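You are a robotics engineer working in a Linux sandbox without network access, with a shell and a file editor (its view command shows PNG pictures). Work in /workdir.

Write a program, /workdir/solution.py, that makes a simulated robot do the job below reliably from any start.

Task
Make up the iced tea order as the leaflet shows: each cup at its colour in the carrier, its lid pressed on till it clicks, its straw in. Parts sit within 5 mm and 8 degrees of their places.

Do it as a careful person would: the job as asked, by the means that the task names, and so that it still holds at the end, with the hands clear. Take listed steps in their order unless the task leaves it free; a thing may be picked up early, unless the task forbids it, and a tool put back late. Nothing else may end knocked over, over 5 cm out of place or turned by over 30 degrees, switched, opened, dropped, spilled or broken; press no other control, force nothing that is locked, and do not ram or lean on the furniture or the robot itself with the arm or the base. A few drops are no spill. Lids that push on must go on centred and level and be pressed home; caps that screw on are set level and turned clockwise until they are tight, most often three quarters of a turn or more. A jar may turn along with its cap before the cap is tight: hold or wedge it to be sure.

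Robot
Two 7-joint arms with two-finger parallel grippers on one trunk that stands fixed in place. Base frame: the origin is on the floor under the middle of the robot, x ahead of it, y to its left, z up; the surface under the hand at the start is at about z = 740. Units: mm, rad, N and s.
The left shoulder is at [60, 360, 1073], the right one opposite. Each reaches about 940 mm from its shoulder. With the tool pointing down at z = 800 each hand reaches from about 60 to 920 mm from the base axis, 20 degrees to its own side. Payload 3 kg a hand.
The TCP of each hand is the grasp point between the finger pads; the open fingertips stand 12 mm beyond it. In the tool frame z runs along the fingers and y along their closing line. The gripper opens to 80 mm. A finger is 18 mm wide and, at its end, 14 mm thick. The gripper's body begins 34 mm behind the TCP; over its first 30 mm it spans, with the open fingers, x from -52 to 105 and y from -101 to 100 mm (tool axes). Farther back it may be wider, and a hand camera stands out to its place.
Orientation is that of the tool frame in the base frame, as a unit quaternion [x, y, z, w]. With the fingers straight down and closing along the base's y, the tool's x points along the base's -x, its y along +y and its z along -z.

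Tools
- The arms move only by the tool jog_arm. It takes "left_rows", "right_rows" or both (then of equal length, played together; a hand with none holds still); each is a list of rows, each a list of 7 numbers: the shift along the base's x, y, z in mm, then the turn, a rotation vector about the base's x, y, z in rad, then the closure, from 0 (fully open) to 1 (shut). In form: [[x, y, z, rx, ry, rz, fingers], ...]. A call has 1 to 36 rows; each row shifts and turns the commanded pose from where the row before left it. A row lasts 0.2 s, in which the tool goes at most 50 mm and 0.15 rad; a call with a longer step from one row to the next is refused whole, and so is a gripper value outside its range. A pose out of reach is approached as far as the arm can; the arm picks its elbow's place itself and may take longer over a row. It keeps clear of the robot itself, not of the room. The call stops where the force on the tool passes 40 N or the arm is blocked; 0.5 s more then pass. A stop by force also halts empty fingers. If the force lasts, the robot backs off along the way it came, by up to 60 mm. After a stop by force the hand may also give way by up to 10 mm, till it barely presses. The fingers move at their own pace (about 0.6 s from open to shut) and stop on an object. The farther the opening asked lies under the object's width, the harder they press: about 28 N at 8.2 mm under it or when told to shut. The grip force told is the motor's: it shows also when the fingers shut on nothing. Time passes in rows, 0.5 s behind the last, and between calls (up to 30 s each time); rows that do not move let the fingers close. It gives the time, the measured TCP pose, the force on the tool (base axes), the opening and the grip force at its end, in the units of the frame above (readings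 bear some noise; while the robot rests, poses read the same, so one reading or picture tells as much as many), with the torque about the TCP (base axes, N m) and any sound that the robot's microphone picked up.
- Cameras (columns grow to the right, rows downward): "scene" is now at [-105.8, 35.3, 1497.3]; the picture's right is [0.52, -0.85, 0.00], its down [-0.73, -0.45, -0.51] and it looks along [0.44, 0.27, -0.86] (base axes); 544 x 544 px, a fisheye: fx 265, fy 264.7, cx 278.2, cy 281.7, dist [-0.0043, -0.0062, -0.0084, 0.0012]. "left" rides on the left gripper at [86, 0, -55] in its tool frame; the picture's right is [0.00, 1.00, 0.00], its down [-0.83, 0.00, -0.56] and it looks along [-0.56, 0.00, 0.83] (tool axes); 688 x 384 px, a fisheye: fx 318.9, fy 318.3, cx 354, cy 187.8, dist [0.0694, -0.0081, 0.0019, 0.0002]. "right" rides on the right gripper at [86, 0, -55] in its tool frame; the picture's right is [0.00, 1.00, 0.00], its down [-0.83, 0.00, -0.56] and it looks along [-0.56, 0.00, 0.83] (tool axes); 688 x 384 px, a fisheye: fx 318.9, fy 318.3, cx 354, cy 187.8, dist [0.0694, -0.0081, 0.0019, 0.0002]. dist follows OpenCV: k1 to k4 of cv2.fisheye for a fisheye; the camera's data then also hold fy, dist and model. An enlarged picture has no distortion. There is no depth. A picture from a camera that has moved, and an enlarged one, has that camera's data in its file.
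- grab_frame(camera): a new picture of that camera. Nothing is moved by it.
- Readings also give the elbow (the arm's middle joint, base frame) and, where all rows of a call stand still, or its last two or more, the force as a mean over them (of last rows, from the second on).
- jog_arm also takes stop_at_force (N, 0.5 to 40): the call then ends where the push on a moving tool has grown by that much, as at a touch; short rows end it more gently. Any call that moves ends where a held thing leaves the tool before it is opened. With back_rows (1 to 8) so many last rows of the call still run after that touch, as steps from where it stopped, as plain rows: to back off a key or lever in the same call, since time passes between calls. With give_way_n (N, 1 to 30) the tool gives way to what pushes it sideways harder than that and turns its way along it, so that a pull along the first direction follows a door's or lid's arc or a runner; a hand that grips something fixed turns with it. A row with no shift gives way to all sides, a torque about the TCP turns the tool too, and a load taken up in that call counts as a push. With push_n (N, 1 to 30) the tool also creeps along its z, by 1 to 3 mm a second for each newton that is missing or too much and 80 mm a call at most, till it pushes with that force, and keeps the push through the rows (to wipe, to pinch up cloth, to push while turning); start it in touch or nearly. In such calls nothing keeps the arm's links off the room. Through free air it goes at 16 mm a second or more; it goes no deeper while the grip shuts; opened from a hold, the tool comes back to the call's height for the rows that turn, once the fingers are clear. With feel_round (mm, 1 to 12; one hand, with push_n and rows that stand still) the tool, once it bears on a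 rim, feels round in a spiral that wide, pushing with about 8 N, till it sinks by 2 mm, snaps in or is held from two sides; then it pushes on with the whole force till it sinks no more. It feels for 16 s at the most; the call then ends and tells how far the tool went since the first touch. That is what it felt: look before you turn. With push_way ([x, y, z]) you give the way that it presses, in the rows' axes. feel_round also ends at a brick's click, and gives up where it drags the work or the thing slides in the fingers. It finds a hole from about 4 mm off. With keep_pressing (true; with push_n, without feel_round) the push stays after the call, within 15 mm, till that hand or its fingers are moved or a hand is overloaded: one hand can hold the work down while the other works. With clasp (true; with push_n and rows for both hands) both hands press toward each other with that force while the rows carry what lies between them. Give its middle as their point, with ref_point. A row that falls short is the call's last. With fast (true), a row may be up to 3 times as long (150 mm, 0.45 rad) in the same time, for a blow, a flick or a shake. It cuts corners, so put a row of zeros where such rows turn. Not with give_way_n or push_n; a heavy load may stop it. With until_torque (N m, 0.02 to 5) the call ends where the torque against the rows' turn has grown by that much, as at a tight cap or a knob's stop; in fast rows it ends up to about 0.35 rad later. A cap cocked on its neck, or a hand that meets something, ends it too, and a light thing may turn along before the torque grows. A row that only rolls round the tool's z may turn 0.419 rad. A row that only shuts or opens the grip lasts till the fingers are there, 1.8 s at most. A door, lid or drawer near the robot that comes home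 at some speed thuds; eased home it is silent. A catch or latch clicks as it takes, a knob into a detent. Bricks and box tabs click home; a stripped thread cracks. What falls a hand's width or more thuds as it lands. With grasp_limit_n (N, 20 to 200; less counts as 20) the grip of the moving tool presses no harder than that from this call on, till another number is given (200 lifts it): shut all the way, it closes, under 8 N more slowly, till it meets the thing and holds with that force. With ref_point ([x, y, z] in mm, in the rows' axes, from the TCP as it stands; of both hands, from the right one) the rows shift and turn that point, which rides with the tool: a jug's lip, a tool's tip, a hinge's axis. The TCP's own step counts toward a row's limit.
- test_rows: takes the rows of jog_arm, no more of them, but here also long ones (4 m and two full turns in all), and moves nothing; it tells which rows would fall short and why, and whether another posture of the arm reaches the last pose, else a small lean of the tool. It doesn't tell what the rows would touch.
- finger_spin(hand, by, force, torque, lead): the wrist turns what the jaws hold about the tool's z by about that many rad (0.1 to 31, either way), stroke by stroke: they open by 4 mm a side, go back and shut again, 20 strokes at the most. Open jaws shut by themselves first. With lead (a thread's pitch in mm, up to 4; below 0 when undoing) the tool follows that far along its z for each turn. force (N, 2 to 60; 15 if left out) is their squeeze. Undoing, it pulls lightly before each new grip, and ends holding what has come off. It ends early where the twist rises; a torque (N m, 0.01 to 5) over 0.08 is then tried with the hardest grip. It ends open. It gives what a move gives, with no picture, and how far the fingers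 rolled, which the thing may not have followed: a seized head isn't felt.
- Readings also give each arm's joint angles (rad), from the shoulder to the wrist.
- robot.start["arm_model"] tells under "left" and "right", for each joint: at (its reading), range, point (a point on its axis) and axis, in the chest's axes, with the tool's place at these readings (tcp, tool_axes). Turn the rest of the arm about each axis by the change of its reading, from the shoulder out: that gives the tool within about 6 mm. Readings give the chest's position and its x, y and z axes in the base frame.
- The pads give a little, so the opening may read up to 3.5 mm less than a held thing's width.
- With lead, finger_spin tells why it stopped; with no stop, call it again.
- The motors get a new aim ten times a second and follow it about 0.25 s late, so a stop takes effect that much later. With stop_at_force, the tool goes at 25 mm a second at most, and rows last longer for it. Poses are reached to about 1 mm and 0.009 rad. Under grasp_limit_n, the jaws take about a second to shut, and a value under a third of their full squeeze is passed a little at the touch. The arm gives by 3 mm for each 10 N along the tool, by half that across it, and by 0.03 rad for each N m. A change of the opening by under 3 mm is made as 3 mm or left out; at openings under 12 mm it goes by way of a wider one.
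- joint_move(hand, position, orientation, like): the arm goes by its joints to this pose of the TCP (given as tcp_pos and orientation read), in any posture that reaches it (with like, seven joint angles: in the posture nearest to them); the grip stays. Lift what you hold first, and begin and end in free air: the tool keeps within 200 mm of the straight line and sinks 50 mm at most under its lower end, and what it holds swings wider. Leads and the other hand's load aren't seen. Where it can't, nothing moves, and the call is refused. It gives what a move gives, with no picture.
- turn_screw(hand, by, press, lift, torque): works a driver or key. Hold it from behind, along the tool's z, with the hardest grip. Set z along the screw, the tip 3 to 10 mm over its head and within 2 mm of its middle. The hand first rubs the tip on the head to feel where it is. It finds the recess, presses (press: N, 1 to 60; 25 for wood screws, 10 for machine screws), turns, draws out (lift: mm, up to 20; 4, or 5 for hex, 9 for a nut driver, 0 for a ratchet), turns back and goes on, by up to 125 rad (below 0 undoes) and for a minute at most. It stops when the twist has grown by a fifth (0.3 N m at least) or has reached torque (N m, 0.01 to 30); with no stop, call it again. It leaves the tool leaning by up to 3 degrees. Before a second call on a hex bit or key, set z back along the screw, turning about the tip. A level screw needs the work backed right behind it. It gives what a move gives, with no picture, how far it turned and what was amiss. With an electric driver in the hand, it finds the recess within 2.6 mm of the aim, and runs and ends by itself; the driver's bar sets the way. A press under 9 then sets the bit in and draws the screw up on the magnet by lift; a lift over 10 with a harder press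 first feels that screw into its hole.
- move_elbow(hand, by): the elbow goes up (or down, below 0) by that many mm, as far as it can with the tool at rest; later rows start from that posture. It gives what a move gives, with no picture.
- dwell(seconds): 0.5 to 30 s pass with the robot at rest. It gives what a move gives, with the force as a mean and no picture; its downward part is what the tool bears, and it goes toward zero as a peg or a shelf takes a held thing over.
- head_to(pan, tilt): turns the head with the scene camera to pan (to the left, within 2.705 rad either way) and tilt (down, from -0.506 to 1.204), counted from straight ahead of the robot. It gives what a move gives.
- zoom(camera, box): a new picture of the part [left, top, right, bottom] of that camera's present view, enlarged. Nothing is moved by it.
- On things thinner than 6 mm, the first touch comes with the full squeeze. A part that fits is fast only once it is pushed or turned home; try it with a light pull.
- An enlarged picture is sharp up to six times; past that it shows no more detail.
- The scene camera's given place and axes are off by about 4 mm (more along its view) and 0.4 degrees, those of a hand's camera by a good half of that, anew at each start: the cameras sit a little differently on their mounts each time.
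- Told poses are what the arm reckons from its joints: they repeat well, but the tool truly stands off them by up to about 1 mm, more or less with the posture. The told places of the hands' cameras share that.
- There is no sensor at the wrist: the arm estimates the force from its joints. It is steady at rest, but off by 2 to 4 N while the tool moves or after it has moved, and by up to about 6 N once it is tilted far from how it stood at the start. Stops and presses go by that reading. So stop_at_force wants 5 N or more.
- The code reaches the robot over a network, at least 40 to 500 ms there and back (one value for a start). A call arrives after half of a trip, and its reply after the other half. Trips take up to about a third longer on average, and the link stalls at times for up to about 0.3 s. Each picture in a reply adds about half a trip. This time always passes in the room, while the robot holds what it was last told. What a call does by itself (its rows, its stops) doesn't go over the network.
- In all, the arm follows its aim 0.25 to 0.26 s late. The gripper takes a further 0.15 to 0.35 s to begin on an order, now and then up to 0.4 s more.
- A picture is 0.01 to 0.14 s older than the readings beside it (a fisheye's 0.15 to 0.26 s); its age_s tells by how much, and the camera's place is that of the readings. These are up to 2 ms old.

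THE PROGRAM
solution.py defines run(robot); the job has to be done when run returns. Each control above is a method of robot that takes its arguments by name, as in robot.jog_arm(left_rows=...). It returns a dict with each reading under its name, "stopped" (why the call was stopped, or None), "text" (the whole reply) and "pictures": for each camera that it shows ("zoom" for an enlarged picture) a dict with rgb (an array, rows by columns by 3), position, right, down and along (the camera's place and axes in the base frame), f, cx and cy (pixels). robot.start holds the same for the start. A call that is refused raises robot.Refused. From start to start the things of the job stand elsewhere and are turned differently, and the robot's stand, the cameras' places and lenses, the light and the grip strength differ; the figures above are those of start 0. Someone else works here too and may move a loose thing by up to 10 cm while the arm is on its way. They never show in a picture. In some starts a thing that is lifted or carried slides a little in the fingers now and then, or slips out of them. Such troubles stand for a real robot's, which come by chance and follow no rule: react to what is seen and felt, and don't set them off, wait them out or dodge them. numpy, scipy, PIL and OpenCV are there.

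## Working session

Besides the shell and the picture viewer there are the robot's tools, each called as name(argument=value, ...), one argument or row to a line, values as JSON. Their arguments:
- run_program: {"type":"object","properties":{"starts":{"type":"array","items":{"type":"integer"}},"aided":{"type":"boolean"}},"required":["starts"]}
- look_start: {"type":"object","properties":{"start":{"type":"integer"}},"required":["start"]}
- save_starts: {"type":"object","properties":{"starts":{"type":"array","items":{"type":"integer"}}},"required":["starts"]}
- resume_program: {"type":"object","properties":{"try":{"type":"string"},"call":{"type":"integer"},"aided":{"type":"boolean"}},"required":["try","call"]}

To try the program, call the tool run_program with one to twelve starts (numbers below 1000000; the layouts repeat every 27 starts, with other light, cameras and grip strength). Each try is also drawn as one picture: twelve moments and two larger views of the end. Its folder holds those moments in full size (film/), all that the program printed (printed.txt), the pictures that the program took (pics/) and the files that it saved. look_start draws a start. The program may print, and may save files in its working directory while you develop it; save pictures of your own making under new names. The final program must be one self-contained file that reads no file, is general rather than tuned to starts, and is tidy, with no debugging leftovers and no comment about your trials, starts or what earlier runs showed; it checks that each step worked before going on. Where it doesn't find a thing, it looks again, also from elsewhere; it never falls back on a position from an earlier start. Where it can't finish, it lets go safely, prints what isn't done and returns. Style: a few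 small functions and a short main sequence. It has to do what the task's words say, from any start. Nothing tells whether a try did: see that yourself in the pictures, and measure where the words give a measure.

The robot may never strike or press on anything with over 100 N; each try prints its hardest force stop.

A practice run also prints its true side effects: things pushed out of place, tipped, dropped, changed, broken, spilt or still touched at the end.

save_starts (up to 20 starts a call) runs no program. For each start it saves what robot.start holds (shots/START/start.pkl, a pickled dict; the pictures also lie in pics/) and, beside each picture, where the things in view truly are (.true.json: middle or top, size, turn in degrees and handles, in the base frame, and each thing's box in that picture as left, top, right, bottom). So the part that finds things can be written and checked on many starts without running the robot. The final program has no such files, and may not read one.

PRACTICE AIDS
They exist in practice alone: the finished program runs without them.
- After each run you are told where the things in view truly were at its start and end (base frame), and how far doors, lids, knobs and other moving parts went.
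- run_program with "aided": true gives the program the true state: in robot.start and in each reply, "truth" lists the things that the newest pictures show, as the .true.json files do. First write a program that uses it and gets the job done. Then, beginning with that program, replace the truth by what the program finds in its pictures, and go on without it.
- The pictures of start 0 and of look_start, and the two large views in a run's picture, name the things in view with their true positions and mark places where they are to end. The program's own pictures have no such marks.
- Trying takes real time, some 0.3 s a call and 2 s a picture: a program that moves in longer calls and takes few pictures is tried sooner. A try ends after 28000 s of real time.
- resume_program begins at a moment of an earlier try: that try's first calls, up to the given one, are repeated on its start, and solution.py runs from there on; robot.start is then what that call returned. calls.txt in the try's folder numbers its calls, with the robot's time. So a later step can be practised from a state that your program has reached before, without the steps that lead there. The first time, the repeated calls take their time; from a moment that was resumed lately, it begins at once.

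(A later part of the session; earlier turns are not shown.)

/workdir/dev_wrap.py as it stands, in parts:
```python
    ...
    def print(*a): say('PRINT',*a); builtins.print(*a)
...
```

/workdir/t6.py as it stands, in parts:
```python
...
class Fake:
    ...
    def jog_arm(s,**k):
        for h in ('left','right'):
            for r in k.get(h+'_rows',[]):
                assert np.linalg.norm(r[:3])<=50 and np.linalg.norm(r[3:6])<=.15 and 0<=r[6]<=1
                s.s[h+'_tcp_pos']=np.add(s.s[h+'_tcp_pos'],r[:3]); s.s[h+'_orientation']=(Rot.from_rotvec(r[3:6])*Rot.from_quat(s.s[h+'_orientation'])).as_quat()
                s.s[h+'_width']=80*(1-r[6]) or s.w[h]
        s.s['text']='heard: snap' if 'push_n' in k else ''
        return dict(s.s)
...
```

```bash
cd /workdir && cat src/5_plan.py; cat dev_wrap.py dev_drop.py; cat tr.sh
```

```text
# Planning

# The part's pose, the tool's pose in the part's frame, the width held and the opening to come with.
Grip = namedtuple("Grip", "part tool width opening")
# What takes a part, the part's pose in that one's frame, the height at which they meet, and how unwelcome it is.
Seat = namedtuple("Seat", "base pose entry cost")
Way = namedtuple("Way", "arm grip seat")
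# The least and the comfortable clearance of each box of hand_boxes, and last of the wrist.
NEEDED = np.array([0.2, 0.2, 1, 1, 2, 2, 4, 4, 4, 5, 5])
WANTED = np.array([8, 8, 10, 10, 12, 12, 25, 25, 25, 30, 30])
APPROACH = 70
# Where a part may be held, the tool's turns about the part's axis and slants to it, the width there, and the opening.
ALL_ROUND = range(0, 360, 15)
TOP_HOLDS = {
    "block": [((x, 0, 24), (0, 180), range(-40, 41, 10), 40, 58) for x in range(-60, 61, 20)],
    "carrier": [((0, y, 31), (0, 180), range(-20, 21, 10), 16, 36) for y in (-31, 31)]
               + [((x, 0, 31), (90, 270), range(-20, 21, 10), 36, 55) for x in (-42, 42)],
    "cup": [((0, 0, 80), ALL_ROUND, range(-88, 89, 8), 56, 76)],
    "lid": [((0, 0, 12), ALL_ROUND, range(-45, 46, 5), 43, 58)],
    "straw": [((0, 0, 137), ALL_ROUND, range(-48, 49, 6), 7.5, 28)],
}
FOOT_HOLDS = {
    "cup": [((0, 0, 16), ALL_ROUND, range(60, 301, 15), 46, 70)],
    "lid": [((0, 0, 1.5), ALL_ROUND, range(80, 281, 10), 62.5, 78)],
    "straw": [((0, 0, z), range(0, 360, 30), range(60, 301, 15), 7.5, 22) for z in (13, 38, 63)],
}


def distances(pose, boxes, points):
    """How near the points come to each of the boxes, which are given in the pose's frame."""
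    local = moved(inv(pose), points[norm(points - pose[:3, 3], axis=1) < 330]).T
    outside = np.maximum(np.maximum(boxes[:, 0, :, None] - local, local - boxes[:, 1, :, None]), 0)
    return norm(outside, axis=1).min(1, initial=200)


def clearances(table, pose, boxes, obstacles):
    corners = moved(pose, box_corners(boxes))
    return np.minimum(distances(pose, boxes, obstacles), np.min(corners[..., 2] - table.floor(corners), axis=1))


def hand_clearances(table, arm, pose, opening, obstacles):
    wrist = arm.wrist(pose)
    room = min(norm(obstacles - wrist, axis=1).min(), wrist[2] - table.floor(wrist)) - 75
    return np.append(clearances(table, pose, hand_boxes(opening), obstacles), room)


def fingertip(down, depth):
    """The point of the pads that lies that far above the fingers' lowest edge; down is given in the tool frame."""
    x = np.clip(20 * down[0], -5, 5)
    return np.array([x, 0, 12 - (depth - 9 * abs(down[0]) + x * down[0]) / max(down[2], 0.5)])


def grips(table, part, holds):
    """Ways to take a part. At the top that is the carrier by a wall, a cup under its rim and a lid by its boss."""
    poses = [part.pose] + [part.flipped(part.pose)] * (part.kind == "straw")
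    for pose, (point, sides, pitches, width, opening) in itertools.product(poses, holds.get(part.kind, [])):
        uphill = turn("z", np.degrees(np.arctan2(pose[2, 1], pose[2, 0])) if part.colour else 0)
        if part.kind == "straw":
            pose, uphill = pose @ uphill, np.eye(4)
        above = moved(pose, point)[2] - table.floor(moved(pose, point))
        for side, pitch in itertools.product(sides, pitches):
            tool, pinch = frame(point) @ uphill @ turn("z", side) @ turn("y", 180 - pitch), np.array([0, 0, 4])
            if part.kind == "lid" and holds is TOP_HOLDS:
                pinch = fingertip(-tool[2, :3], 2.3)
            elif part.kind == "straw" and above < 12:
                pinch = fingertip(-(pose @ tool)[2, :3], max(above, 4) - 0.8)
            if (pose @ tool)[2, 2] < (0.1 if table.giver else -0.4):
                yield Grip(pose, tool @ frame(-pinch), width, opening)


def spare_seats(table, part):
    """Free places to stand a part: the block's empty holes for a straw, else the best on or before each stretch of the board."""
    obstacles = table.obstacles(part)
    if part.kind == "straw":
        holes = [frame((x, 0, 5)) for x in (-50, 0, 50) if table.block.pose is not None]
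        return [Seat(table.block, hole, 28, 0) for hole in holes
                if distances(raised(table.block.pose @ hole, 50), part.bounds, obstacles)[0] > 12]
    seats = []
    for x, y, z in np.vstack([lattice(range(-240, 241, 20), range(-85, -24, 15), 12), lattice(range(-240, 241, 40), (-190, -240), 0)]):
        room = distances(table.board.pose @ frame((x, y, z)), part.bounds, obstacles)[0]
        if room > 10:
            seats.append(Seat(table.board, frame((x, y, z)), 3, np.hypot(x, y + 55) / 8 + max(0, 50 - room) + 40 * (z == 0)))
    return list({seat.pose[0, 3] // 80: seat for seat in sorted(seats, key=lambda seat: -seat.cost)}.values())


def offering(table, arm, part):
    """Places in the air before the board where that arm holds a part out, top first, to the other one."""
    attitude = turn("y", 90 * arm.side) @ frame((0, 0, -part.height))
    return [Seat(table.board, frame((x, -170, 230)) @ attitude, 0, 0) for x in (0, 60, 120)]


def spun(part, seats):
    """The seats with the part turned all ways about its axis; labels should face the front."""
    labelled = part.kind in ("carrier", "cup")
    return [seat._replace(pose=seat.pose @ turn("z", angle), cost=seat.cost + labelled * (150 * (angle != 0) + abs(angle)))
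            for seat in seats for angle in range(-180, 180, 15)]


def backed(pose):
    """The tool drawn back from a grip: upward in the plane between the fingers, or straight back if it lies flat."""
    way = (0, 0, 1) - pose[2, 1] * pose[:3, 1] if tilt_of(pose) > 105 else -pose[:3, 2]
    return frame(APPROACH * way / norm(way)) @ pose


def waiting(part, seat, tool):
    """The tool's pose over a seat for the last look: so far aside that like colours do not overlap in its picture."""
    pose = raised(seat.base.pose @ seat.pose @ tool, HOVER[part.kind])
    away = -(pose[:3, :3] @ CAMERA[:3, 3]) * (1, 1, 0)
    return frame(30 * away / max(norm(away), 30)) @ pose if seat.base.colour else pose


def clear_route(table, arm, start, end, load=None, tool=None):
    """The lowest route between two poses of the tool on which the hand and its load keep clear of everything."""
    obstacles, opening = table.obstacles(load), 60 if load else 80
    for height in np.arange(start[2, 3] + 20 if load else 950, 1150, 10):
        if all(hand_clearances(table, arm, pose, opening, obstacles).min() > 15
               and (not load or clearances(table, pose @ inv(tool), load.bounds, obstacles)[0] > 18)
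               for pose in arm.route(start, end, height, 24)[:-1]):
            break
    return arm.route(start, end, height)


def ranked(table, part, holds, seats):
    """The ways to bring a part to a seat that are in reach and touch nothing, easiest first."""
    obstacles, efforts, ways = table.obstacles(part), {}, []

    def effort(arm, pose, opening):
        key = (arm, opening, *pose[:3].round(2).flat)
        if key not in efforts:
            efforts[key] = arm.strain(pose, max(APPROACH, HOVER[part.kind]))
            if efforts[key] < np.inf:
                room = hand_clearances(table, arm, pose, opening, obstacles)
                efforts[key] += np.inf if any(room < NEEDED) else 30 * np.sum(np.maximum(1 - room / WANTED, 0) ** 2)
        return efforts[key]

    for arm, grip in holds:
        taking = 0 if arm.load else effort(arm, grip.part @ grip.tool, grip.opening)
        if taking < np.inf:
            ways += [(taking + seat.cost + effort(arm, seat.base.pose @ seat.pose @ grip.tool, grip.width + 12), Way(arm, grip, seat))
                     for seat in seats]
    return [way for cost, way in sorted(ways, key=lambda entry: entry[0]) if cost < np.inf]


def best_way(table, part, arms, some_grips, seats):
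    """The easiest way that the arm can really follow, or None."""
    ways = ranked(table, part, itertools.product(arms, some_grips), seats) if seats else []
    for arm, grip, seat in (ways[rank ** 2] for rank in range(20) if rank ** 2 < len(ways)):
        taking, setting = grip.part @ grip.tool, seat.base.pose @ seat.pose @ grip.tool
        coming = [] if arm.load else clear_route(table, arm, arm.pose, backed(taking)) + [taking]
        going = [] if table.giver else clear_route(table, arm, taking, waiting(part, seat, grip.tool), part, grip.tool) + [setting]
        if arm.can_follow(coming + going):
            return Way(arm, grip, seat)
    return None


def plan(table, part, arms, some_grips, aside=False):
    """The way to a part's own seat if there is one, else to a spare seat from which to take it anew, or None."""
    own = [] if aside or not part.base.placed else [Seat(part.base, part.seat, ENTRY[part.kind], 0)]
    spare = spare_seats(table, part) if part.kind != "straw" or any(arm.load for arm in table.arms) else []
    return best_way(table, part, arms, some_grips, spun(part, own)) or best_way(table, part, arms, some_grips, spun(part, spare))


def sliding_way(table, thing, part, shift):
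    """What to hold and how, to slide a thing with all that is in it away from a part; None if something is in the way."""
    riders = table.riders(thing)
    fixed = np.vstack([moved(other.pose, other.skin) for other in [table.board] + table.known(part) if other not in riders])
    swept = np.vstack([fixed - share * shift for share in np.linspace(0, 1, 12)])
    if distances(thing.pose, thing.bounds * (1.05, 0.85, 1), swept)[0] == 0:
        return None
    for handle in sorted(riders, key=lambda rider: -rider.middle() @ shift):
        if handle.kind != "straw" and not handle.closed:
            clear = [grip for grip in grips(table, handle, TOP_HOLDS)
                     if distances(grip.part @ grip.tool, hand_boxes(grip.width), swept).min() > 5]
            seat = Seat(table.board, inv(table.board.pose) @ frame(shift) @ handle.pose, 0, 0)
            if way := best_way(table, handle, table.arms, clear, [seat]):
                return handle, way
    return None




import pickle,time,traceback
_run=run
TRACE=[]
def say(*a): TRACE.append(' '.join(str(x) for x in a))
def desc(p): return None if p.pose is None else f"{p.middle().round(1).tolist()} t{tilt_of(p.pose):.1f} s{spin_of(p.pose):.0f}"
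TRUTH={}
def truth_of(p):
    n={'carrier':'pulp cup carrier','block':'wooden straw block','board':'grey prep board','cup':f'{p.colour} tea cup','lid':f'{p.colour} cup lid','straw':f'{p.colour} straw'}[p.kind]
    t=TRUTH.get(n)
    if not t or p.pose is None: return ''
    return f"| err {(p.middle()-t['centre']).round(1).tolist()} T t{t['tilt']} y{t['yaw']}"
SNAPS=[];log=[]
def snap(t,what,*a):
    SNAPS.append(dict(what=what,args=a,at=len(log),truth=dict(TRUTH),head_error=t.head_error,head=t.head and {**t.head,'rgb':np.shape(t.head['rgb'])},
        parts={p.name:dict(pose=p.pose,placed=p.placed,closed=p.closed,tries=p.tries) for p in [t.board,t.block]+t.parts},
        arms=[dict(pose=a.pose,width=a.width,opening=a.opening,camera_error=a.camera_error,load=a.load and a.load.name) for a in t.arms]))
def hook():
    global fit,best_way,lower,confirm,aim
    _i=Table.inspect
    def ins(s,arm,a,*o,**k):
        snap(s,'inspect',arm.hand,a.name,*[x.name for x in o if isinstance(x,Part)]); return _i(s,arm,a,*o,**k)
    Table.inspect=ins
    _s=Table.survey
    def sur(s,*a,**k):
        snap(s,'survey'); return _s(s,*a,**k)
    Table.survey=sur
    _fit=fit; last=[0]
    def fit(*a,**k):
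        r=_fit(*a,**k); last[0]=r[1]; return r
    _m=Table.measure
    def m(s,p,v,*a,**k):
        r=_m(s,p,v,*a,**k); say('  measure',p.name,len(v),f'{last[0]:.2f}','' if r else 'FAIL',desc(p),truth_of(p)); return r
    Table.measure=m
    _a=Table.align
    def al(s,v,p):
        e=v.eye.copy(); r=_a(s,v,p); say('  align',p.name,f'{last[0]:.2f}','' if r else 'FAIL',(v.eye-e).round(1)); return r
    Table.align=al
    _t=Table.track
    def tr(s,p):
        b=p.pose; t0=time.process_time(); _t(s,p)
        if p.pose is not b or b is None: say('  found',p.name,desc(p),None if p.pose is None else merit(s.views,p.shape,p.pose).round(2),truth_of(p),f'cpu {time.process_time()-t0:.1f}')
    Table.track=tr
    _p=best_way
    def best_way(t,p,*a):
        t0=time.process_time(); r=_p(t,p,*a)
        if not r: say('  no way',p.name,len(a[2]),f'cpu {time.process_time()-t0:.1f}'); return r
        arm,g,s=r; A,B=g.part@g.tool,s.base.pose@s.pose@g.tool
        say('PLAN',p.name,arm.hand,'held' if arm.load else f'take h{arm.heading(A):.0f} l{180-tilt_of(A):.0f}',f'set h{arm.heading(B):.0f} l{180-tilt_of(B):.0f}',s.base.name,s.pose[:3,3].round(),f'spin {spin_of(s.pose):.0f} cpu {time.process_time()-t0:.1f}'); return r
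    _l=lower
    def lower(*a):
        r=_l(*a); say('  lower',r); return r
    _c=confirm
    def confirm(t,a,p):
        r=_c(t,a,p); say('CONFIRM',p.name,p.placed,desc(p),truth_of(p)); return r
    _aim=aim
    def aim(t,a,p,s):
        b=p.pose; r=_aim(t,a,p,s); say('  aim',desc(p),truth_of(p),'change',apart(b,p.pose).round(1)); return r
    _f=Arm.feel
    def feel(s,pose,*a):
        r=_f(s,pose,*a); say('  feel',round(r,1),step_between(pose,s.pose)[:3].round(1)); return r
    Arm.feel=feel
def START(robot): return robot.start
def run(robot,live=True):
    global print
    import builtins
    def print(*a): say('PRINT',*a); builtins.print(*a)
    def slim(r): return {**r,'pictures':{k:{**v,'rgb':np.shape(v['rgb'])} for k,v in r.get('pictures',{}).items()}}
    class Rec:
        start=START(robot); Refused=robot.Refused
        def __getattr__(s,n):
            def f(**k):
                try: r=getattr(robot,n)(**k)
                except robot.Refused as e:
                    log.append((n,k,str(e))); say(f'#{len(log)} {n} REFUSED',e); raise
                log.append((n,k,slim(r)))
                for t in r.get('truth') or []: TRUTH[t['name']]=t
                if n=='zoom': say(f'#{len(log)} zoom',k['camera'],k['box'])
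                if n=='test_rows' and 'short' in r['text']: say(f'#{len(log)}',r['text'][:200])
                if n=='jog_arm':
                    h='left' if 'left_rows' in k else 'right'
                    extra=[l[:170] for l in r['text'].split('\n') if not l.startswith(('left','right','chest','head ','t:'))]
                    if r['stopped'] or 'heard' in r['text'] or len(k)>1: say(f'#{len(log)} t{r["t"]}',h,{a:b for a,b in k.items() if 'rows' not in a and a!='push_way'},r[h+'_tcp_pos'],'F',r[h+'_contact_force'],'w',r[h+'_width'],extra)
                return r
            return f
    hook()
    for t in robot.start.get('truth') or []: TRUTH[t['name']]=t
    try: _run(Rec())
    except Exception: print(traceback.format_exc())
    finally:
        if live:
            print('calls',len(log),'cpu',round(time.process_time()))
            pickle.dump((slim(Rec.start),log),open('log.pkl','wb')); pickle.dump(SNAPS,open('snaps.pkl','wb')); open('trace.txt','w').write('\n'.join(TRACE)+'\n')

_move=Arm.move
DROPS={}
def move(s,poses,stride=36,**o):
    p=s.load
    if p and not o and p.kind in KINDS:
        if 'rng' not in DROPS: DROPS['rng']=np.random.default_rng(int(abs(s.robot.start['pictures']['scene']['rgb'][::9,::9].sum()))+SEED)
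        k=DROPS.setdefault(p.name,int(DROPS['rng'].integers(*KINDS[p.kind])))
        rows=s.rows(poses+poses[-1:],stride)
        if 0<=k<len(rows):
            DROPS[p.name]=-1; op=max(0,1-(s.width+12)/80)
            rows=rows[:k]+[r[:6]+[op] for r in rows[k:k+2]]+[[0]*6+[op]]*4+[[0]*6+[1]]*4
            for i in range(0,len(rows),36): r=s.robot.jog_arm(**{s.hand+'_rows':rows[i:i+36]})
            say('DROP',p.name,k,r[s.hand+'_tcp_pos'],r[s.hand+'_width']); s.read(r); return 'drop'
        DROPS[p.name]=k-len(rows) if k>=0 else -1
    return _move(s,poses,stride,**o)
Arm.move=move
SEED=2
KINDS={'cup':(4,30),'lid':(6,40),'straw':(3,50)}
#!/bin/bash
# compact trace: drops, troubles, first finds after them
grep -n "DROP\|PRINT\|CONFIRM.*False\|found.*\(lid\|straw\|cup\)\|PLAN.*take.*\(board\|block\)" runs/$1/trace.txt | awk -F: '$1>17' | sed 's/ cpu.*//' | cut -c1-${2:-150}
```

```bash
cd /workdir && ./tr.sh 024_start71; grep -n "green lid" runs/024_start71/trace.txt | cut -c1-200 | head -60; grep -n "heard" runs/024_start71/trace.txt | cut -c1-260
```

```text
25:DROP red cup 13 [631.8, 15.3, 896.5] 0.0
26:PRINT red cup: it slipped out of the fingers
33:CONFIRM red cup False None 
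37:  found red cup [576.6, -67.3, 777.2] t85.9 s29 [0.9] | err [-1.4, -1.3, 0.2] T t85 y54.0
38:  found red lid [550.1, -116.5, 764.2] t17.9 s-153 [0.5] | err [0.1, -1.5, 6.2] T t19 y35.0
41:PLAN red cup right take h-37 l19 set h88 l29 board [  95. -170.  230.] spin -90
51:PLAN red cup left take h-76 l82 set h16 l8 board [-220.  -55.   12.] spin 0
86:  found red lid [550.1, -116.3, 757.5] t16.7 s-105 [0.74] | err [0.1, -1.3, -0.5] T t19 y35.0
94:DROP green cup 9 [668.9, 305.9, 897.0] 0.0
95:PRINT green cup: it slipped out of the fingers
100:  found green cup [672.8, 326.8, 799.5] t0.0 s-5 [0.9] | err [-0.2, -1.2, -0.5] T t0 y-1.0
134:DROP yellow cup 11 [630.5, 188.1, 890.7] 0.0
135:PRINT yellow cup: it slipped out of the fingers
189:DROP green lid 3 [630.1, 103.1, 884.4] 0.0
190:PRINT green lid: it slipped out of the fingers
197:CONFIRM green lid False [630.8, 102.9, 854.1] t0.0 s-89 | err [-0.2, -1.1, -0.9] T t0 y-171.0
224:DROP yellow lid 19 [651.3, 212.0, 933.3] 0.0
225:PRINT yellow lid: it slipped out of the fingers
230:  found yellow lid [732.2, 283.6, 765.8] t0.0 s51 [0.95] | err [1.2, -0.4, 5.8] T t180 y-114.0
234:PRINT yellow lid: it lies otherwise than it seemed
240:PLAN yellow lid left take h38 l30 set h-88 l60 board [ 104. -170.  230.] spin -15
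250:PLAN yellow lid right take h53 l83 set h46 l10 board [240. -55.  12.] spin -15
354:DROP yellow straw 0 [642.1, 185.9, 1016.1] 0.0
355:PRINT yellow straw: it slipped out of the fingers
362:CONFIRM yellow straw False None 
366:  found yellow straw [735.9, 145.3, 788.9] t63.6 s0 [0.89] | err [-3.1, -1.7, -0.1] T t64 y-77.0
443:PRINT The order is made up.
444:PRINT calls 423
13:  found green lid [753.9, -51.3, 760.0] t0.0 s-51 [0.98] | err [-1.1, -1.3, 0.0] T t0 y168.0 cpu 0.7
176:PLAN green lid right take h24 l0 set h46 l0 green cup [ 0.  0. 89.] spin 60 cpu 1.8
178:  measure green lid 1 0.98  [754.4, -49.9, 759.4] t0.0 s-51 | err [-0.6, 0.1, -0.6] T t0 y168.0
182:PLAN green lid right held set h46 l0 green cup [ 0.  0. 89.] spin 60 cpu 0.4
187:  measure green lid 2 0.99  [652.3, 125.6, 919.1] t0.0 s-29 | err [0.3, -0.4, -0.9] T t0 y-170.0
189:DROP green lid 3 [630.1, 103.1, 884.4] 0.0
190:PRINT green lid: it slipped out of the fingers
196:  measure green lid 2 0.95  [630.8, 102.9, 854.1] t0.0 s-89 | err [-0.2, -1.1, -0.9] T t0 y-171.0
197:CONFIRM green lid False [630.8, 102.9, 854.1] t0.0 s-89 | err [-0.2, -1.1, -0.9] T t0 y-171.0
201:PLAN green lid left take h-27 l0 set h-27 l0 green cup [ 0.  0. 89.] spin 0 cpu 3.0
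203:  measure green lid 1 1.00  [631.4, 103.1, 854.3] t0.0 s-89 | err [0.4, -0.9, -0.7] T t0 y-171.0
212:  measure green lid 2 0.89  [631.3, 102.7, 854.7] t0.0 s-89 | err [0.3, -0.3, -0.3] T t0 y-171.0
213:CONFIRM green lid True [631.3, 102.7, 853.3] t0.0 s-89 | err [0.3, -0.3, -1.7] T t0 y-171.0
308:PLAN green straw left take h-30 l0 set h-29 l0 green lid [  0.   0. -85.] spin 90 cpu 1.6
317:PLAN green straw left held set h-29 l0 green lid [  0.   0. -85.] spin 90 cpu 0.1
319:  measure green lid 1 1.00  [632.0, 102.2, 853.3] t0.0 s-89 | err [0.0, -1.8, -1.7] T t0 y-171.0
321:  align green lid 0.86  [-0.2 -2.3  2.3]
329:  measure green lid 1 0.97  [632.4, 102.5, 853.3] t0.0 s-89 | err [0.4, -1.5, -1.7] T t0 y-171.0
331:  align green lid 0.93  [ 0.4 -1.9  2. ]
164:#158 t325.1 right {'push_n': 17} [631.0, 18.7, 868.4] F [-0.9, -1.5, 17.0] w 42.9 ['heard: snap']
204:#197 t401.4 left {'stop_at_force': 6} [631.9, 103.1, 867.2] F [1.6, -0.7, 0.7] w 59.7 ['heard: snap']
267:#262 t539.3 right {'push_n': 17} [632.7, 190.8, 868.2] F [-0.1, -1.5, 16.3] w 42.7 ['heard: snap']
353:#340 t690.3 left {} [642.1, 185.9, 1016.1] F [2.2, -0.2, -0.7] w 0.0 ['heard: thud']
```

```bash
cd /workdir && ./tr.sh 024_start74; ./tr.sh 024_start65; ls runs/024_start74 runs/024_start71
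```

```text
28:DROP red cup 11 [594.2, 273.9, 899.7] 0.8
29:PRINT red cup: it slipped out of the fingers
35:  found red cup [555.3, 310.5, 765.5] t85.4 s-64 [0.86] | err [-2.7, 1.5, 0.5] T t86 y-89.0
47:PRINT red cup: it slipped out of the fingers
52:  found red cup [556.4, 377.1, 765.7] t85.2 s63 [0.77] | err [-6.6, 0.1, 0.7] T t86 y53.0
53:  found yellow lid [750.5, -158.2, 760.0] t0.0 s0 [0.14] | err [8.5, 1.8, 0.0] T t0 y135.0
121:PRINT red cup: it does not go into its place
129:  found red cup [560.5, 377.0, 766.7] t87.7 s58 [0.77] | err [-3.5, 1.0, 1.7] T t86 y52.0
130:  found yellow lid [739.1, -159.8, 760.0] t0.0 s51 [0.8] | err [-2.9, 0.2, 0.0] T t0 y135.0
138:DROP green cup 11 [717.9, 278.4, 956.3] 0.0
139:PRINT green cup: it slipped out of the fingers
145:  found green cup [678.7, 279.8, 815.7] t57.6 s-60 [0.74] | err [-3.3, 1.8, -1.3] T t58 y-65.0
263:PRINT red cup: it does not go into its place
270:  found red cup [542.4, 381.5, 766.8] t87.7 s47 [0.78] | err [-2.6, 0.5, 1.8] T t86 y41.0
333:PRINT red cup: it does not go into its place
340:  found red cup [525.1, 388.9, 766.1] t86.9 s34 [0.85] | err [-2.9, 0.9, 1.1] T t86 y31.0
410:PRINT red cup: it does not go into its place
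417:  found red cup [517.8, 398.7, 765.6] t86.3 s37 [0.87] | err [-2.2, 0.7, 0.6] T t86 y25.0
482:PRINT red cup: it does not go into its place
489:  found red cup [496.3, 440.1, 766.1] t84.6 s25 [0.86] | err [-1.7, 1.1, 1.1] T t86 y10.0
567:DROP green lid 3 [696.7, 222.3, 887.5] 0.0
568:PRINT green lid: it slipped out of the fingers
575:CONFIRM green lid False [695.9, 223.6, 855.1] t0.0 s-98 | err [-1.1, 0.6, 0.1] T t0 y62.0
631:DROP yellow lid 32 [738.8, -77.7, 870.0] 0.0
632:PRINT yellow lid: it slipped out of the fingers
637:  found yellow lid [743.9, -118.6, 760.0] t0.0 s0 [0.84] | err [-3.1, 1.4, 0.0] T t0 y76.0
752:DROP yellow straw 3 [708.8, 303.4, 1013.4] 0.0
753:PRINT yellow straw: it slipped out of the fingers
760:CONFIRM yellow straw False None 
764:  found yellow straw [708.6, 304.8, 835.0] t0.0 s-98 [0.31] | err [-2.4, 0.8, -0.0] T t2 y-87.0
765:PRINT The order is made up.
766:PRINT calls 674
19:PLAN carrier left take h-53 l0 set h1 l0 board [-20. -85.  12.] spin 0
44:DROP red cup 24 [596.1, 144.5, 890.2] 0.0
45:PRINT red cup: it slipped out of the fingers
63:DROP green cup 16 [629.6, 310.2, 896.3] 0.0
64:PRINT green cup: it slipped out of the fingers
69:  found green cup [696.7, 324.5, 777.7] t85.2 s-119 [0.92] | err [0.7, -1.5, 0.7] T t86 y-92.0
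72:PLAN green cup left take h-0 l5 set h-89 l14 board [  25. -170.  230.] spin -105
82:PRINT green cup: it slipped out of the fingers
87:  found green cup [690.0, 325.5, 777.2] t86.0 s-124 [0.89] | err [-1.0, -0.5, 0.2] T t86 y-96.0
100:PRINT green cup: it slipped out of the fingers
105:  found green cup [759.9, 325.8, 777.3] t86.0 s-120 [0.9] | err [0.9, -2.2, 0.3] T t86 y-87.0
113:DROP yellow cup 16 [643.8, 334.4, 907.0] 0.0
114:PRINT yellow cup: it slipped out of the fingers
119:  found green cup [765.1, 315.0, 777.3] t85.8 s-95 [0.92] | err [1.1, -1.0, 0.3] T t86 y-85.0
120:  found yellow cup [653.1, 461.8, 778.0] t84.8 s54 [0.97] | err [1.1, -0.2, 1.0] T t86 y112.0
132:PRINT yellow cup: it slipped out of the fingers
137:  found yellow cup [666.0, 498.3, 777.4] t86.1 s16 [0.93] | err [1.0, 0.3, 0.4] T t86 y-40.0
149:PRINT yellow cup: it slipped out of the fingers
154:  found yellow cup [690.7, 492.3, 777.9] t84.9 s32 [0.94] | err [3.7, -0.7, 0.9] T t86 y33.0
159:PLAN carrier left take h-90 l0 set h-90 l0 board [-235.  -84.   12.] spin -0
167:PRINT green cup: no hand could get at it
172:  found green cup [765.7, 314.7, 777.4] t85.6 s-96 [0.91] | err [1.7, -1.3, 0.4] T t86 y-85.0
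177:PRINT green cup: no hand could get at it
181:  found green cup [764.0, 315.3, 777.5] t86.3 s-96 [0.86] | err [0.0, -0.7, 0.5] T t86 y-85.0
186:PRINT green cup: no hand could get at it
190:  found green cup [764.8, 313.4, 777.2] t85.9 s-96 [0.9] | err [0.8, -2.6, 0.2] T t86 y-85.0
231:PRINT green cup: no hand could get at it
235:  found green cup [765.7, 314.7, 777.4] t85.5 s-96 [0.92] | err [1.7, -1.3, 0.4] T t86 y-85.0
240:PRINT green cup: no hand could get at it
244:  found green cup [764.6, 314.8, 777.4] t85.5 s-96 [0.88] | err [0.6, -1.2, 0.4] T t86 y-85.0
249:PRINT green cup: no hand could get at it
253:  found green cup [764.5, 313.2, 777.2] t85.9 s-97 [0.89] | err [0.5, -2.8, 0.2] T t86 y-85.0
258:PRINT green cup: no hand could get at it
262:  found green cup [765.6, 314.8, 777.3] t85.6 s-96 [0.91] | err [1.6, -1.2, 0.3] T t86 y-85.0
267:PRINT green cup: no hand could get at it
271:  found green cup [764.5, 315.0, 777.4] t85.5 s-96 [0.89] | err [0.5, -1.0, 0.4] T t86 y-85.0
276:PRINT green cup: no hand could get at it
280:  found green cup [764.1, 313.1, 777.3] t86.1 s-97 [0.89] | err [0.1, -2.9, 0.3] T t86 y-85.0
288:DROP red lid 18 [623.9, 359.2, 933.3] 0.0
289:PRINT red lid: it slipped out of the fingers
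294:  found red lid [694.2, 357.6, 767.7] t0.0 s154 [0.94] | err [2.2, -1.4, 7.7] T t180 y-122.0
298:PRINT red lid: it lies otherwise than it seemed
304:PLAN red lid left take h-40 l10 set h-76 l80 board [ 104. -170.  230.] spin 150
314:PLAN red lid right take h116 l81 set h-14 l10 board [160. -55.  12.] spin 15
350:DROP yellow lid 15 [657.1, 272.2, 901.8] 0.0
351:PRINT yellow lid: it slipped out of the fingers
356:  found yellow lid [656.6, 262.4, 760.0] t0.0 s154 [0.99] | err [1.6, -0.6, 0.0] T t0 y2.0
429:DROP red straw 0 [603.1, 361.2, 1018.0] 6.8
476:DROP yellow straw 14 [639.0, 494.9, 1015.2] 0.0
477:PRINT yellow straw: it slipped out of the fingers
482:  found yellow straw [678.2, 554.3, 756.6] t88.4 s-86 [0.79] | err [2.2, 0.3, 0.6] T t90 y5.0
515:PRINT Not done: green cup, green lid, green straw
516:PRINT calls 495
runs/024_start71:
calls.txt
film
film.png
log.pkl
pics
printed.txt
snaps.pkl
solution.py
trace.txt

runs/024_start74:
calls.txt
film
film.png
log.pkl
pics
printed.txt
snaps.pkl
solution.py
trace.txt
```

```bash
cd /workdir && sed -n 186,216p runs/024_start71/trace.txt | cut -c1-260; echo; sed -n 50,135p runs/024_start74/trace.txt | grep -v zoom | cut -c1-220
```

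```text
  align green cup 0.82  [-1.9  0.4 -2.3]
  measure green lid 2 0.99  [652.3, 125.6, 919.1] t0.0 s-29 | err [0.3, -0.4, -0.9] T t0 y-170.0
  aim [652.3, 125.6, 919.1] t0.0 s-29 | err [0.3, -0.4, -0.9] T t0 y-170.0 change [0.2 0. ]
DROP green lid 3 [630.1, 103.1, 884.4] 0.0
PRINT green lid: it slipped out of the fingers
#182 t372.9 right {'grasp_limit_n': 22} [630.1, 103.0, 884.4] F [1.3, -1.8, 0.8] w 28.1 []
#184 zoom right [150, 0, 517, 268]
  measure carrier 1 0.86  [631.0, 104.1, 771.0] t0.0 s-89 | err [-0.0, -0.9, 0.0] T t0 y-89.0
#186 zoom left [290, 122, 435, 267]
  align carrier 0.82  [-2.  -0.  -2.6]
  measure green lid 2 0.95  [630.8, 102.9, 854.1] t0.0 s-89 | err [-0.2, -1.1, -0.9] T t0 y-171.0
CONFIRM green lid False [630.8, 102.9, 854.1] t0.0 s-89 | err [-0.2, -1.1, -0.9] T t0 y-171.0
#190 zoom left [105, 0, 602, 384]
#191 zoom right [105, 0, 602, 384]
#192 zoom scene [139, 152, 402, 416]
PLAN green lid left take h-27 l0 set h-27 l0 green cup [ 0.  0. 89.] spin 0 cpu 3.0
#195 zoom left [215, 36, 475, 296]
  measure green lid 1 1.00  [631.4, 103.1, 854.3] t0.0 s-89 | err [0.4, -0.9, -0.7] T t0 y-171.0
#197 t401.4 left {'stop_at_force': 6} [631.9, 103.1, 867.2] F [1.6, -0.7, 0.7] w 59.7 ['heard: snap']
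  feel 1.0 [ 0.5 -0.  -0.8]
#198 t403.6 left {'grasp_limit_n': 22} [631.4, 103.3, 867.5] F [0.6, 0.2, -0.4] w 42.7 []
#199 t405.1 left {'grasp_limit_n': 22} [631.5, 103.3, 867.5] F [1.0, 0.4, -0.5] w 54.5 []
#201 zoom left [162, 0, 561, 318]
  measure carrier 1 0.90  [631.5, 104.0, 771.0] t0.0 s-89 | err [0.5, -1.0, 0.0] T t0 y-89.0
#203 zoom right [275, 126, 418, 269]
  align carrier 0.92  [-1.  -3.1  5. ]
  measure green lid 2 0.89  [631.3, 102.7, 854.7] t0.0 s-89 | err [0.3, -0.3, -0.3] T t0 y-171.0
CONFIRM green lid True [631.3, 102.7, 853.3] t0.0 s-89 | err [0.3, -0.3, -1.7] T t0 y-171.0
#207 zoom left [105, 0, 602, 384]
#208 zoom right [105, 0, 602, 384]
#209 zoom scene [139, 152, 402, 416]

  found red cup [556.4, 377.1, 765.7] t85.2 s63 [0.77] | err [-6.6, 0.1, 0.7] T t86 y53.0 cpu 1.6
  found yellow lid [750.5, -158.2, 760.0] t0.0 s0 [0.14] | err [8.5, 1.8, 0.0] T t0 y135.0 cpu 2.4
PLAN red cup left take h-38 l29 set h-199 l56 carrier [84.  0.  4.] spin 0 cpu 0.5
  measure red cup 1 0.98  [561.8, 377.4, 765.2] t85.5 s63 | err [-1.2, 0.4, 0.2] T t86 y53.0
  align red cup 0.93  [1.6 3.1 1.3]
  measure red cup 2 0.96  [561.8, 377.4, 765.2] t85.6 s63 | err [-1.2, 0.4, 0.2] T t86 y53.0
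#64 t147.8 left {'stop_at_force': 6} [534.9, 399.3, 771.4] F [1.1, 2.0, 1.4] w 76.0 []
  feel 1.0 [0.3 0.9 0.2]
#65 t149.8 left {'grasp_limit_n': 22} [534.9, 399.3, 771.5] F [1.2, 1.9, 1.5] w 56.2 []
PLAN red cup left held set h-199 l56 carrier [84.  0.  4.] spin 0 cpu 0.3
  measure carrier 1 0.98  [699.7, 203.1, 771.0] t0.0 s-99 | err [0.7, 1.1, 0.0] T t0 y-99.0
  align carrier 0.83  [ 4.5  2.1 -1.1]
  measure red cup 2 0.80  [680.9, 120.8, 851.8] t2.0 s-98 | err [-0.1, -0.2, -0.2] T t0 y-98.0
  aim [680.9, 120.8, 851.8] t2.0 s178 | err [-0.1, -0.2, -0.2] T t0 y-98.0 change [ 2.8 83.2]
PLAN red cup left held set h-117 l56 carrier [84.  0.  4.] spin 0 cpu 0.1
  measure carrier 1 1.00  [698.0, 204.0, 771.0] t0.0 s-99 | err [-1.0, 2.0, 0.0] T t0 y-99.0
  align carrier 0.15 FAIL [0.3 1.9 1.5]
  align carrier 0.96  [-0.8 -1.4  5.9]
  measure red cup 2 0.81  [684.9, 120.6, 853.9] t2.6 s-99 | err [-1.1, 0.6, -0.1] T t2 y-15.0
  aim [684.9, 120.6, 853.9] t2.6 s110 | err [-1.1, 0.6, -0.1] T t2 y-15.0 change [  3.5 151. ]
PLAN red cup left held set h-85 l56 carrier [84.  0.  4.] spin -120 cpu 0.1
  measure carrier 1 0.99  [698.3, 202.7, 771.0] t0.0 s-98 | err [-0.7, 0.7, 0.0] T t0 y-99.0
  align carrier 0.11 FAIL [ 1.8 -1.6  3.1]
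  align carrier 0.56  [ 1.6 -2.9  3.9]
  measure red cup 2 0.89  [686.2, 121.3, 853.3] t0.0 s141 | err [-0.8, 0.3, 0.3] T t1 y16.0
  aim [686.2, 121.3, 853.3] t0.0 s80 | err [-0.8, 0.3, 0.3] T t1 y16.0 change [ 0.6 61.2]
PLAN red cup left held set h-203 l56 carrier [84.  0.  4.] spin 60 cpu 0.1
  measure carrier 1 0.94  [699.8, 203.0, 771.0] t0.0 s-99 | err [0.8, 1.0, 0.0] T t0 y-99.0
  align carrier 0.83  [ 4.2  4.2 -1.8]
  measure red cup 2 0.82  [685.7, 120.8, 853.5] t1.6 s-38 | err [-0.3, 0.8, -0.5] T t1 y-102.0
  aim [685.7, 120.8, 853.5] t1.6 s-106 | err [-0.3, 0.8, -0.5] T t1 y-102.0 change [ 2.1 67.9]
PLAN red cup left held set h-197 l56 carrier [84.  0.  4.] spin 0 cpu 0.1
  measure carrier 1 0.96  [700.3, 203.3, 771.0] t0.0 s-99 | err [1.3, 1.3, 0.0] T t0 y-99.0
  align carrier 0.84  [ 5.   2.3 -1.2]
  measure red cup 2 0.85  [686.0, 119.6, 854.0] t0.0 s-100 | err [0.0, 0.6, 0.0] T t1 y-95.0
  aim [686.0, 119.6, 854.0] t0.0 s-172 | err [0.0, 0.6, 0.0] T t1 y-95.0 change [ 0.4 72.4]
PLAN red cup left held set h-124 l56 carrier [84.  0.  4.] spin 0 cpu 0.1
  measure carrier 1 1.00  [698.3, 204.0, 771.0] t0.0 s-99 | err [-0.7, 2.0, 0.0] T t0 y-99.0
  align carrier 0.00 FAIL [0. 0. 0.]
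  align carrier 0.95  [-0.4 -1.4  5.7]
  measure red cup 2 0.86  [687.9, 120.5, 853.2] t0.0 s-99 | err [-0.1, 0.5, 0.2] T t1 y-22.0
  aim [687.9, 120.5, 853.2] t0.0 s110 | err [-0.1, 0.5, 0.2] T t1 y-22.0 change [  1. 151.]
  no way red cup 0 cpu 0.0
PLAN red cup left held set h32 l56 board [   0. -190.    0.] spin 0 cpu 0.2
  measure red cup 1 0.90  [543.9, 214.5, 838.3] t0.0 s-94 | err [-0.1, 0.5, 0.3] T t1 y134.0
  aim [543.9, 214.5, 838.3] t0.0 s115 | err [-0.1, 0.5, 0.3] T t1 y134.0 change [  1.1 151. ]
  no way red cup 0 cpu 0.0
PLAN red cup left held set h-176 l56 board [-200.  -85.   12.] spin 0 cpu 0.2
  measure red cup 1 0.99  [659.9, 407.2, 848.7] t0.0 s-94 | err [-0.1, 0.2, 0.7] T t1 y-75.0
  aim [659.9, 407.2, 848.7] t0.0 s115 | err [-0.1, 0.2, 0.7] T t1 y-75.0 change [  0.8 151. ]
PRINT red cup: it does not go into its place
#106 t217.6 left {'stop_at_force': 6} [536.8, 398.5, 772.9] F [1.5, 1.0, 1.6] w 56.1 []
  feel 0.9 [ 0.4 -0.1  0.8]
#107 t218.8 left {'grasp_limit_n': 22} [536.6, 398.4, 772.1] F [1.6, 1.0, 1.2] w 68.1 []
  found carrier [695.3, 203.8, 771.0] t0.0 s-99 [0.68] | err [-3.7, 1.8, 0.0] T t0 y-99.0 cpu 4.8
  found red cup [560.5, 377.0, 766.7] t87.7 s58 [0.77] | err [-3.5, 1.0, 1.7] T t86 y52.0 cpu 2.1
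  found yellow lid [739.1, -159.8, 760.0] t0.0 s51 [0.8] | err [-2.9, 0.2, 0.0] T t0 y135.0 cpu 0.9
PLAN green cup left take h47 l0 set h-39 l0 carrier [0. 0. 4.] spin 0 cpu 1.1
  measure green cup 1 0.98  [764.3, 427.3, 799.6] t0.0 s-13 | err [-0.7, -0.7, -0.4] T t0 y-8.0
#121 t252.4 left {'stop_at_force': 6} [764.4, 426.6, 836.4] F [-0.2, 0.7, 1.5] w 76.0 []
  feel 0.7 [ 0.1 -0.7  0.3]
```

```bash
cd /workdir && sed -n 60,170p runs/024_start65/trace.txt | grep -v zoom | cut -c1-240
```

```text
  feel 0.4 [-0.3 -0.  -0.2]
#58 t122.0 left {'grasp_limit_n': 22} [725.7, 553.4, 836.9] F [-1.1, -2.1, 0.5] w 56.6 []
PLAN green cup left held set h75 l0 carrier [0. 0. 4.] spin 0 cpu 0.2
DROP green cup 16 [629.6, 310.2, 896.3] 0.0
PRINT green cup: it slipped out of the fingers
#61 t132.7 left {'grasp_limit_n': 22} [629.6, 310.2, 896.3] F [-1.5, -1.2, -2.3] w 28.1 []
  found green cup [696.7, 324.5, 777.7] t85.2 s-119 [0.92] | err [0.7, -1.5, 0.7] T t86 y-92.0 cpu 1.2
  no way green cup 24 cpu 0.1
  no way green cup 168 cpu 0.1
PLAN green cup left take h-0 l5 set h-89 l14 board [  25. -170.  230.] spin -105 cpu 0.4
  measure green cup 1 0.87  [695.7, 326.5, 778.6] t86.0 s-119 | err [-0.3, 0.5, 1.6] T t86 y-92.0
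  align green cup 0.89  [-4.  -1.1 -0.1]
  measure green cup 2 0.90  [695.7, 326.5, 778.6] t85.7 s-119 | err [-0.3, 0.5, 1.6] T t86 y-92.0
#75 t158.5 left {'stop_at_force': 6} [664.3, 326.1, 780.1] F [-0.5, -0.5, -1.4] w 69.5 []
  feel 0.4 [ 0.3 -0.2 -0.1]
#76 t160.6 left {'grasp_limit_n': 22} [664.3, 326.1, 780.2] F [-0.5, -0.6, -1.3] w 46.7 []
#77 t162.2 left {} [653.4, 315.7, 857.9] F [0.6, -0.7, -0.5] w 35.0 ['stopped in row 5 (left hand): the held thing left the tool; the commanded pose is now the measured one']
PRINT green cup: it slipped out of the fingers
#78 t163.9 left {'grasp_limit_n': 22} [653.4, 315.7, 858.1] F [1.0, -0.3, -0.5] w 47.1 []
  found green cup [690.0, 325.5, 777.2] t86.0 s-124 [0.89] | err [-1.0, -0.5, 0.2] T t86 y-96.0 cpu 1.1
#88 left hand would fall short: row 12, 13 (row 12: joint 5 at its end (1 is at the shoulder); short by 41.0 mm and 0.401 rad; another posture of the arm reaches the last pose)
PLAN green cup left take h-184 l2 set h-180 l88 carrier [0. 0. 4.] spin -30 cpu 0.6
  measure green cup 1 0.96  [691.0, 325.3, 778.6] t85.8 s-124 | err [-0.0, -0.7, 1.6] T t86 y-96.0
  align green cup 0.79  [-4.1 -2.5  0.1]
  measure green cup 2 0.93  [691.0, 325.3, 778.6] t85.8 s-124 | err [-0.0, -0.7, 1.6] T t86 y-96.0
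#95 t201.6 left {'stop_at_force': 6} [723.1, 323.7, 784.6] F [-0.8, -1.0, 1.1] w 76.0 []
  feel 0.6 [-0.1  0.5 -0.3]
#96 t203.7 left {'grasp_limit_n': 22} [723.1, 323.2, 784.5] F [-1.2, 0.1, 1.5] w 55.9 []
PLAN green cup left held set h-179 l88 carrier [0. 0. 4.] spin -30 cpu 0.3
#98 t207.6 left {} [722.8, 323.7, 919.1] F [-2.3, -1.8, 0.1] w 44.1 ['stopped in row 6 (left hand): the held thing left the tool; the commanded pose is now the measured one']
PRINT green cup: it slipped out of the fingers
#99 t209.2 left {'grasp_limit_n': 22} [722.9, 323.7, 919.2] F [-1.2, -1.4, 0.4] w 55.9 []
  found green cup [759.9, 325.8, 777.3] t86.0 s-120 [0.9] | err [0.9, -2.2, 0.3] T t86 y-87.0 cpu 1.2
PLAN yellow cup left take h54 l0 set h-90 l0 carrier [-84.   0.   4.] spin 0 cpu 1.2
  measure yellow cup 1 0.98  [784.8, 397.2, 800.6] t0.0 s54 | err [-1.2, 0.2, 0.6] T t0 y55.0
#114 t242.4 left {'stop_at_force': 6} [784.3, 397.3, 837.0] F [-1.8, 0.0, 1.9] w 75.6 []
  feel 0.5 [-0.5  0.1 -0.1]
#115 t244.5 left {'grasp_limit_n': 22} [784.4, 397.2, 837.2] F [-1.5, 0.2, 1.9] w 57.0 []
PLAN yellow cup left held set h-90 l0 carrier [-84.   0.   4.] spin 0 cpu 0.1
DROP yellow cup 16 [643.8, 334.4, 907.0] 0.0
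PRINT yellow cup: it slipped out of the fingers
#118 t254.8 left {'grasp_limit_n': 22} [643.8, 334.4, 907.0] F [0.3, -0.7, -0.6] w 28.1 []
  found green cup [765.1, 315.0, 777.3] t85.8 s-95 [0.92] | err [1.1, -1.0, 0.3] T t86 y-85.0 cpu 1.6
  found yellow cup [653.1, 461.8, 778.0] t84.8 s54 [0.97] | err [1.1, -0.2, 1.0] T t86 y112.0 cpu 1.4
PLAN yellow cup left take h32 l37 set h-112 l48 carrier [-84.   0.   4.] spin 0 cpu 0.8
  measure yellow cup 1 0.93  [651.8, 462.7, 778.6] t86.3 s54 | err [-0.2, 0.7, 1.6] T t86 y112.0
  align yellow cup 0.83  [-2.3  3.5 -3.2]
  measure yellow cup 2 0.92  [651.9, 462.7, 778.4] t85.5 s54 | err [-0.1, 0.7, 1.4] T t86 y112.0
#131 t281.2 left {'stop_at_force': 6} [682.0, 481.6, 784.9] F [-0.1, -0.7, -1.6] w 76.0 []
  feel 1.1 [0.5 0.6 0.7]
#132 t283.3 left {'grasp_limit_n': 22} [681.9, 481.6, 784.7] F [0.3, -0.4, -1.5] w 57.0 []
PLAN yellow cup left held set h-113 l48 carrier [-84.   0.   4.] spin 0 cpu 0.3
#134 t286.2 left {} [680.0, 478.5, 903.9] F [-1.7, -1.8, -2.7] w 33.1 ['stopped in row 6 (left hand): the held thing left the tool; the commanded pose is now the measured one']
PRINT yellow cup: it slipped out of the fingers
#135 t287.9 left {'grasp_limit_n': 22} [680.2, 478.6, 904.0] F [-1.4, -1.3, -0.8] w 44.8 []
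  found yellow cup [666.0, 498.3, 777.4] t86.1 s16 [0.93] | err [1.0, 0.3, 0.4] T t86 y-40.0 cpu 1.4
PLAN yellow cup left take h41 l30 set h-65 l56 carrier [-84.   0.   4.] spin 0 cpu 0.6
  measure yellow cup 1 0.93  [664.8, 499.0, 778.7] t86.2 s16 | err [-0.2, 1.0, 1.7] T t86 y-40.0
  align yellow cup 0.81  [-2.4  5.  -3.5]
  measure yellow cup 2 0.91  [664.8, 499.0, 778.7] t85.4 s16 | err [-0.2, 1.0, 1.7] T t86 y-40.0
#151 t324.6 left {'stop_at_force': 6} [690.7, 521.2, 785.3] F [-0.4, -1.0, -1.4] w 76.0 []
  feel 0.6 [-0.2 -0.2  0.5]
#152 t326.5 left {'grasp_limit_n': 22} [690.8, 521.2, 785.5] F [-0.3, -1.2, -1.2] w 56.6 []
PLAN yellow cup left held set h-65 l56 carrier [-84.   0.   4.] spin 0 cpu 0.3
#154 t328.9 left {} [690.5, 521.7, 895.8] F [-1.2, -0.4, -1.9] w 44.5 ['stopped in row 5 (left hand): the held thing left the tool; the commanded pose is now the measured one']
PRINT yellow cup: it slipped out of the fingers
#155 t330.4 left {'grasp_limit_n': 22} [690.4, 521.6, 896.0] F [0.2, -0.2, -1.3] w 56.6 []
  found yellow cup [690.7, 492.3, 777.9] t84.9 s32 [0.94] | err [3.7, -0.7, 0.9] T t86 y33.0 cpu 1.6
  no way green cup 24 cpu 0.2
  no way green cup 168 cpu 0.5
  no way green cup 72 cpu 0.2
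  no way green cup 72 cpu 0.0
PLAN carrier left take h-90 l0 set h-90 l0 board [-235.  -84.   12.] spin -0 cpu 0.2
  measure carrier 1 0.86  [596.0, 228.9, 771.0] t0.0 s-90 | err [0.0, -0.1, 0.0] T t0 y-89.0
#169 t359.8 left {'stop_at_force': 6} [565.0, 229.5, 787.1] F [-1.2, 0.9, 1.2] w 37.6 []
  feel 0.8 [-0.   0.8  0.1]
#170 t362.1 left {'grasp_limit_n': 22} [565.0, 229.5, 787.2] F [-1.0, 0.8, 1.4] w 16.0 []
#171 t370.0 left {'stop_at_force': 12} [561.6, 409.5, 787.6] F [1.7, -3.8, -0.6] w 16.0 []
#172 t372.4 left {'stop_at_force': 12} [560.9, 444.7, 787.6] F [-0.9, -0.5, 2.2] w 16.0 []
PRINT green cup: no hand could get at it
#173 t373.7 left {'grasp_limit_n': 22} [561.2, 444.4, 787.4] F [-0.6, -0.5, 0.7] w 28.1 []
```

```bash
cd /workdir && sed -n 195,201p runs/024_start71/calls.txt | cut -c1-200; cat > solution.py <<'E'
def run(robot):
    for f in (17,23):
        r=robot.jog_arm(left_rows=[[0,0,0,0,0,0,1]]*7,push_n=f,push_way=[0,0,-1])
        print([l for l in r['text'].split('\n') if not l.startswith(('right','chest','head '))])
    robot.jog_arm(left_rows=[[0,0,0,0,0,0,0.3]])
    robot.jog_arm(left_rows=[[0,0,15,0,0,0,0.3]]*5)
E
cat t16.py
```

```text
195 396.7 s zoom
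196 398.6 s jog_arm
197 401.4 s jog_arm
198 403.6 s jog_arm
199 405.1 s jog_arm
200 406.9 s jog_arm
201 407.2 s zoom
# kinematic dry run from the last state of a run
exec(open('t6.py').read().replace("__name__=='__main__'","0"))
for d in sys.argv[1:]:
    print('==',d); R=Fake(int(d.split('start')[1])%27); sn=[s for s in pickle.load(open(d+'/snaps.pkl','rb')) if s['what']=='survey'][-1]
    t=restore(S,R,sn)
    for a in t.arms: a.read(R.start)
    for p in t.parts:
        p.tries=0; x=sn['truth'][tname(p)]
        if p.kind=='lid' and not p.placed and x['tilt']>90: p.pose=S.frame(x['centre'])@S.DOWN@S.frame((0,0,-8))
    for p in t.parts: p.pose=p.pose if p.placed else t.settled(p,p.pose)
    while p:=S.next_part(t):
        p.tries+=2; q=p.pose; S.bring(t,p); p.pose=q if p.pose is None else p.pose
    print([p.name for p in t.parts if not p.placed])
```

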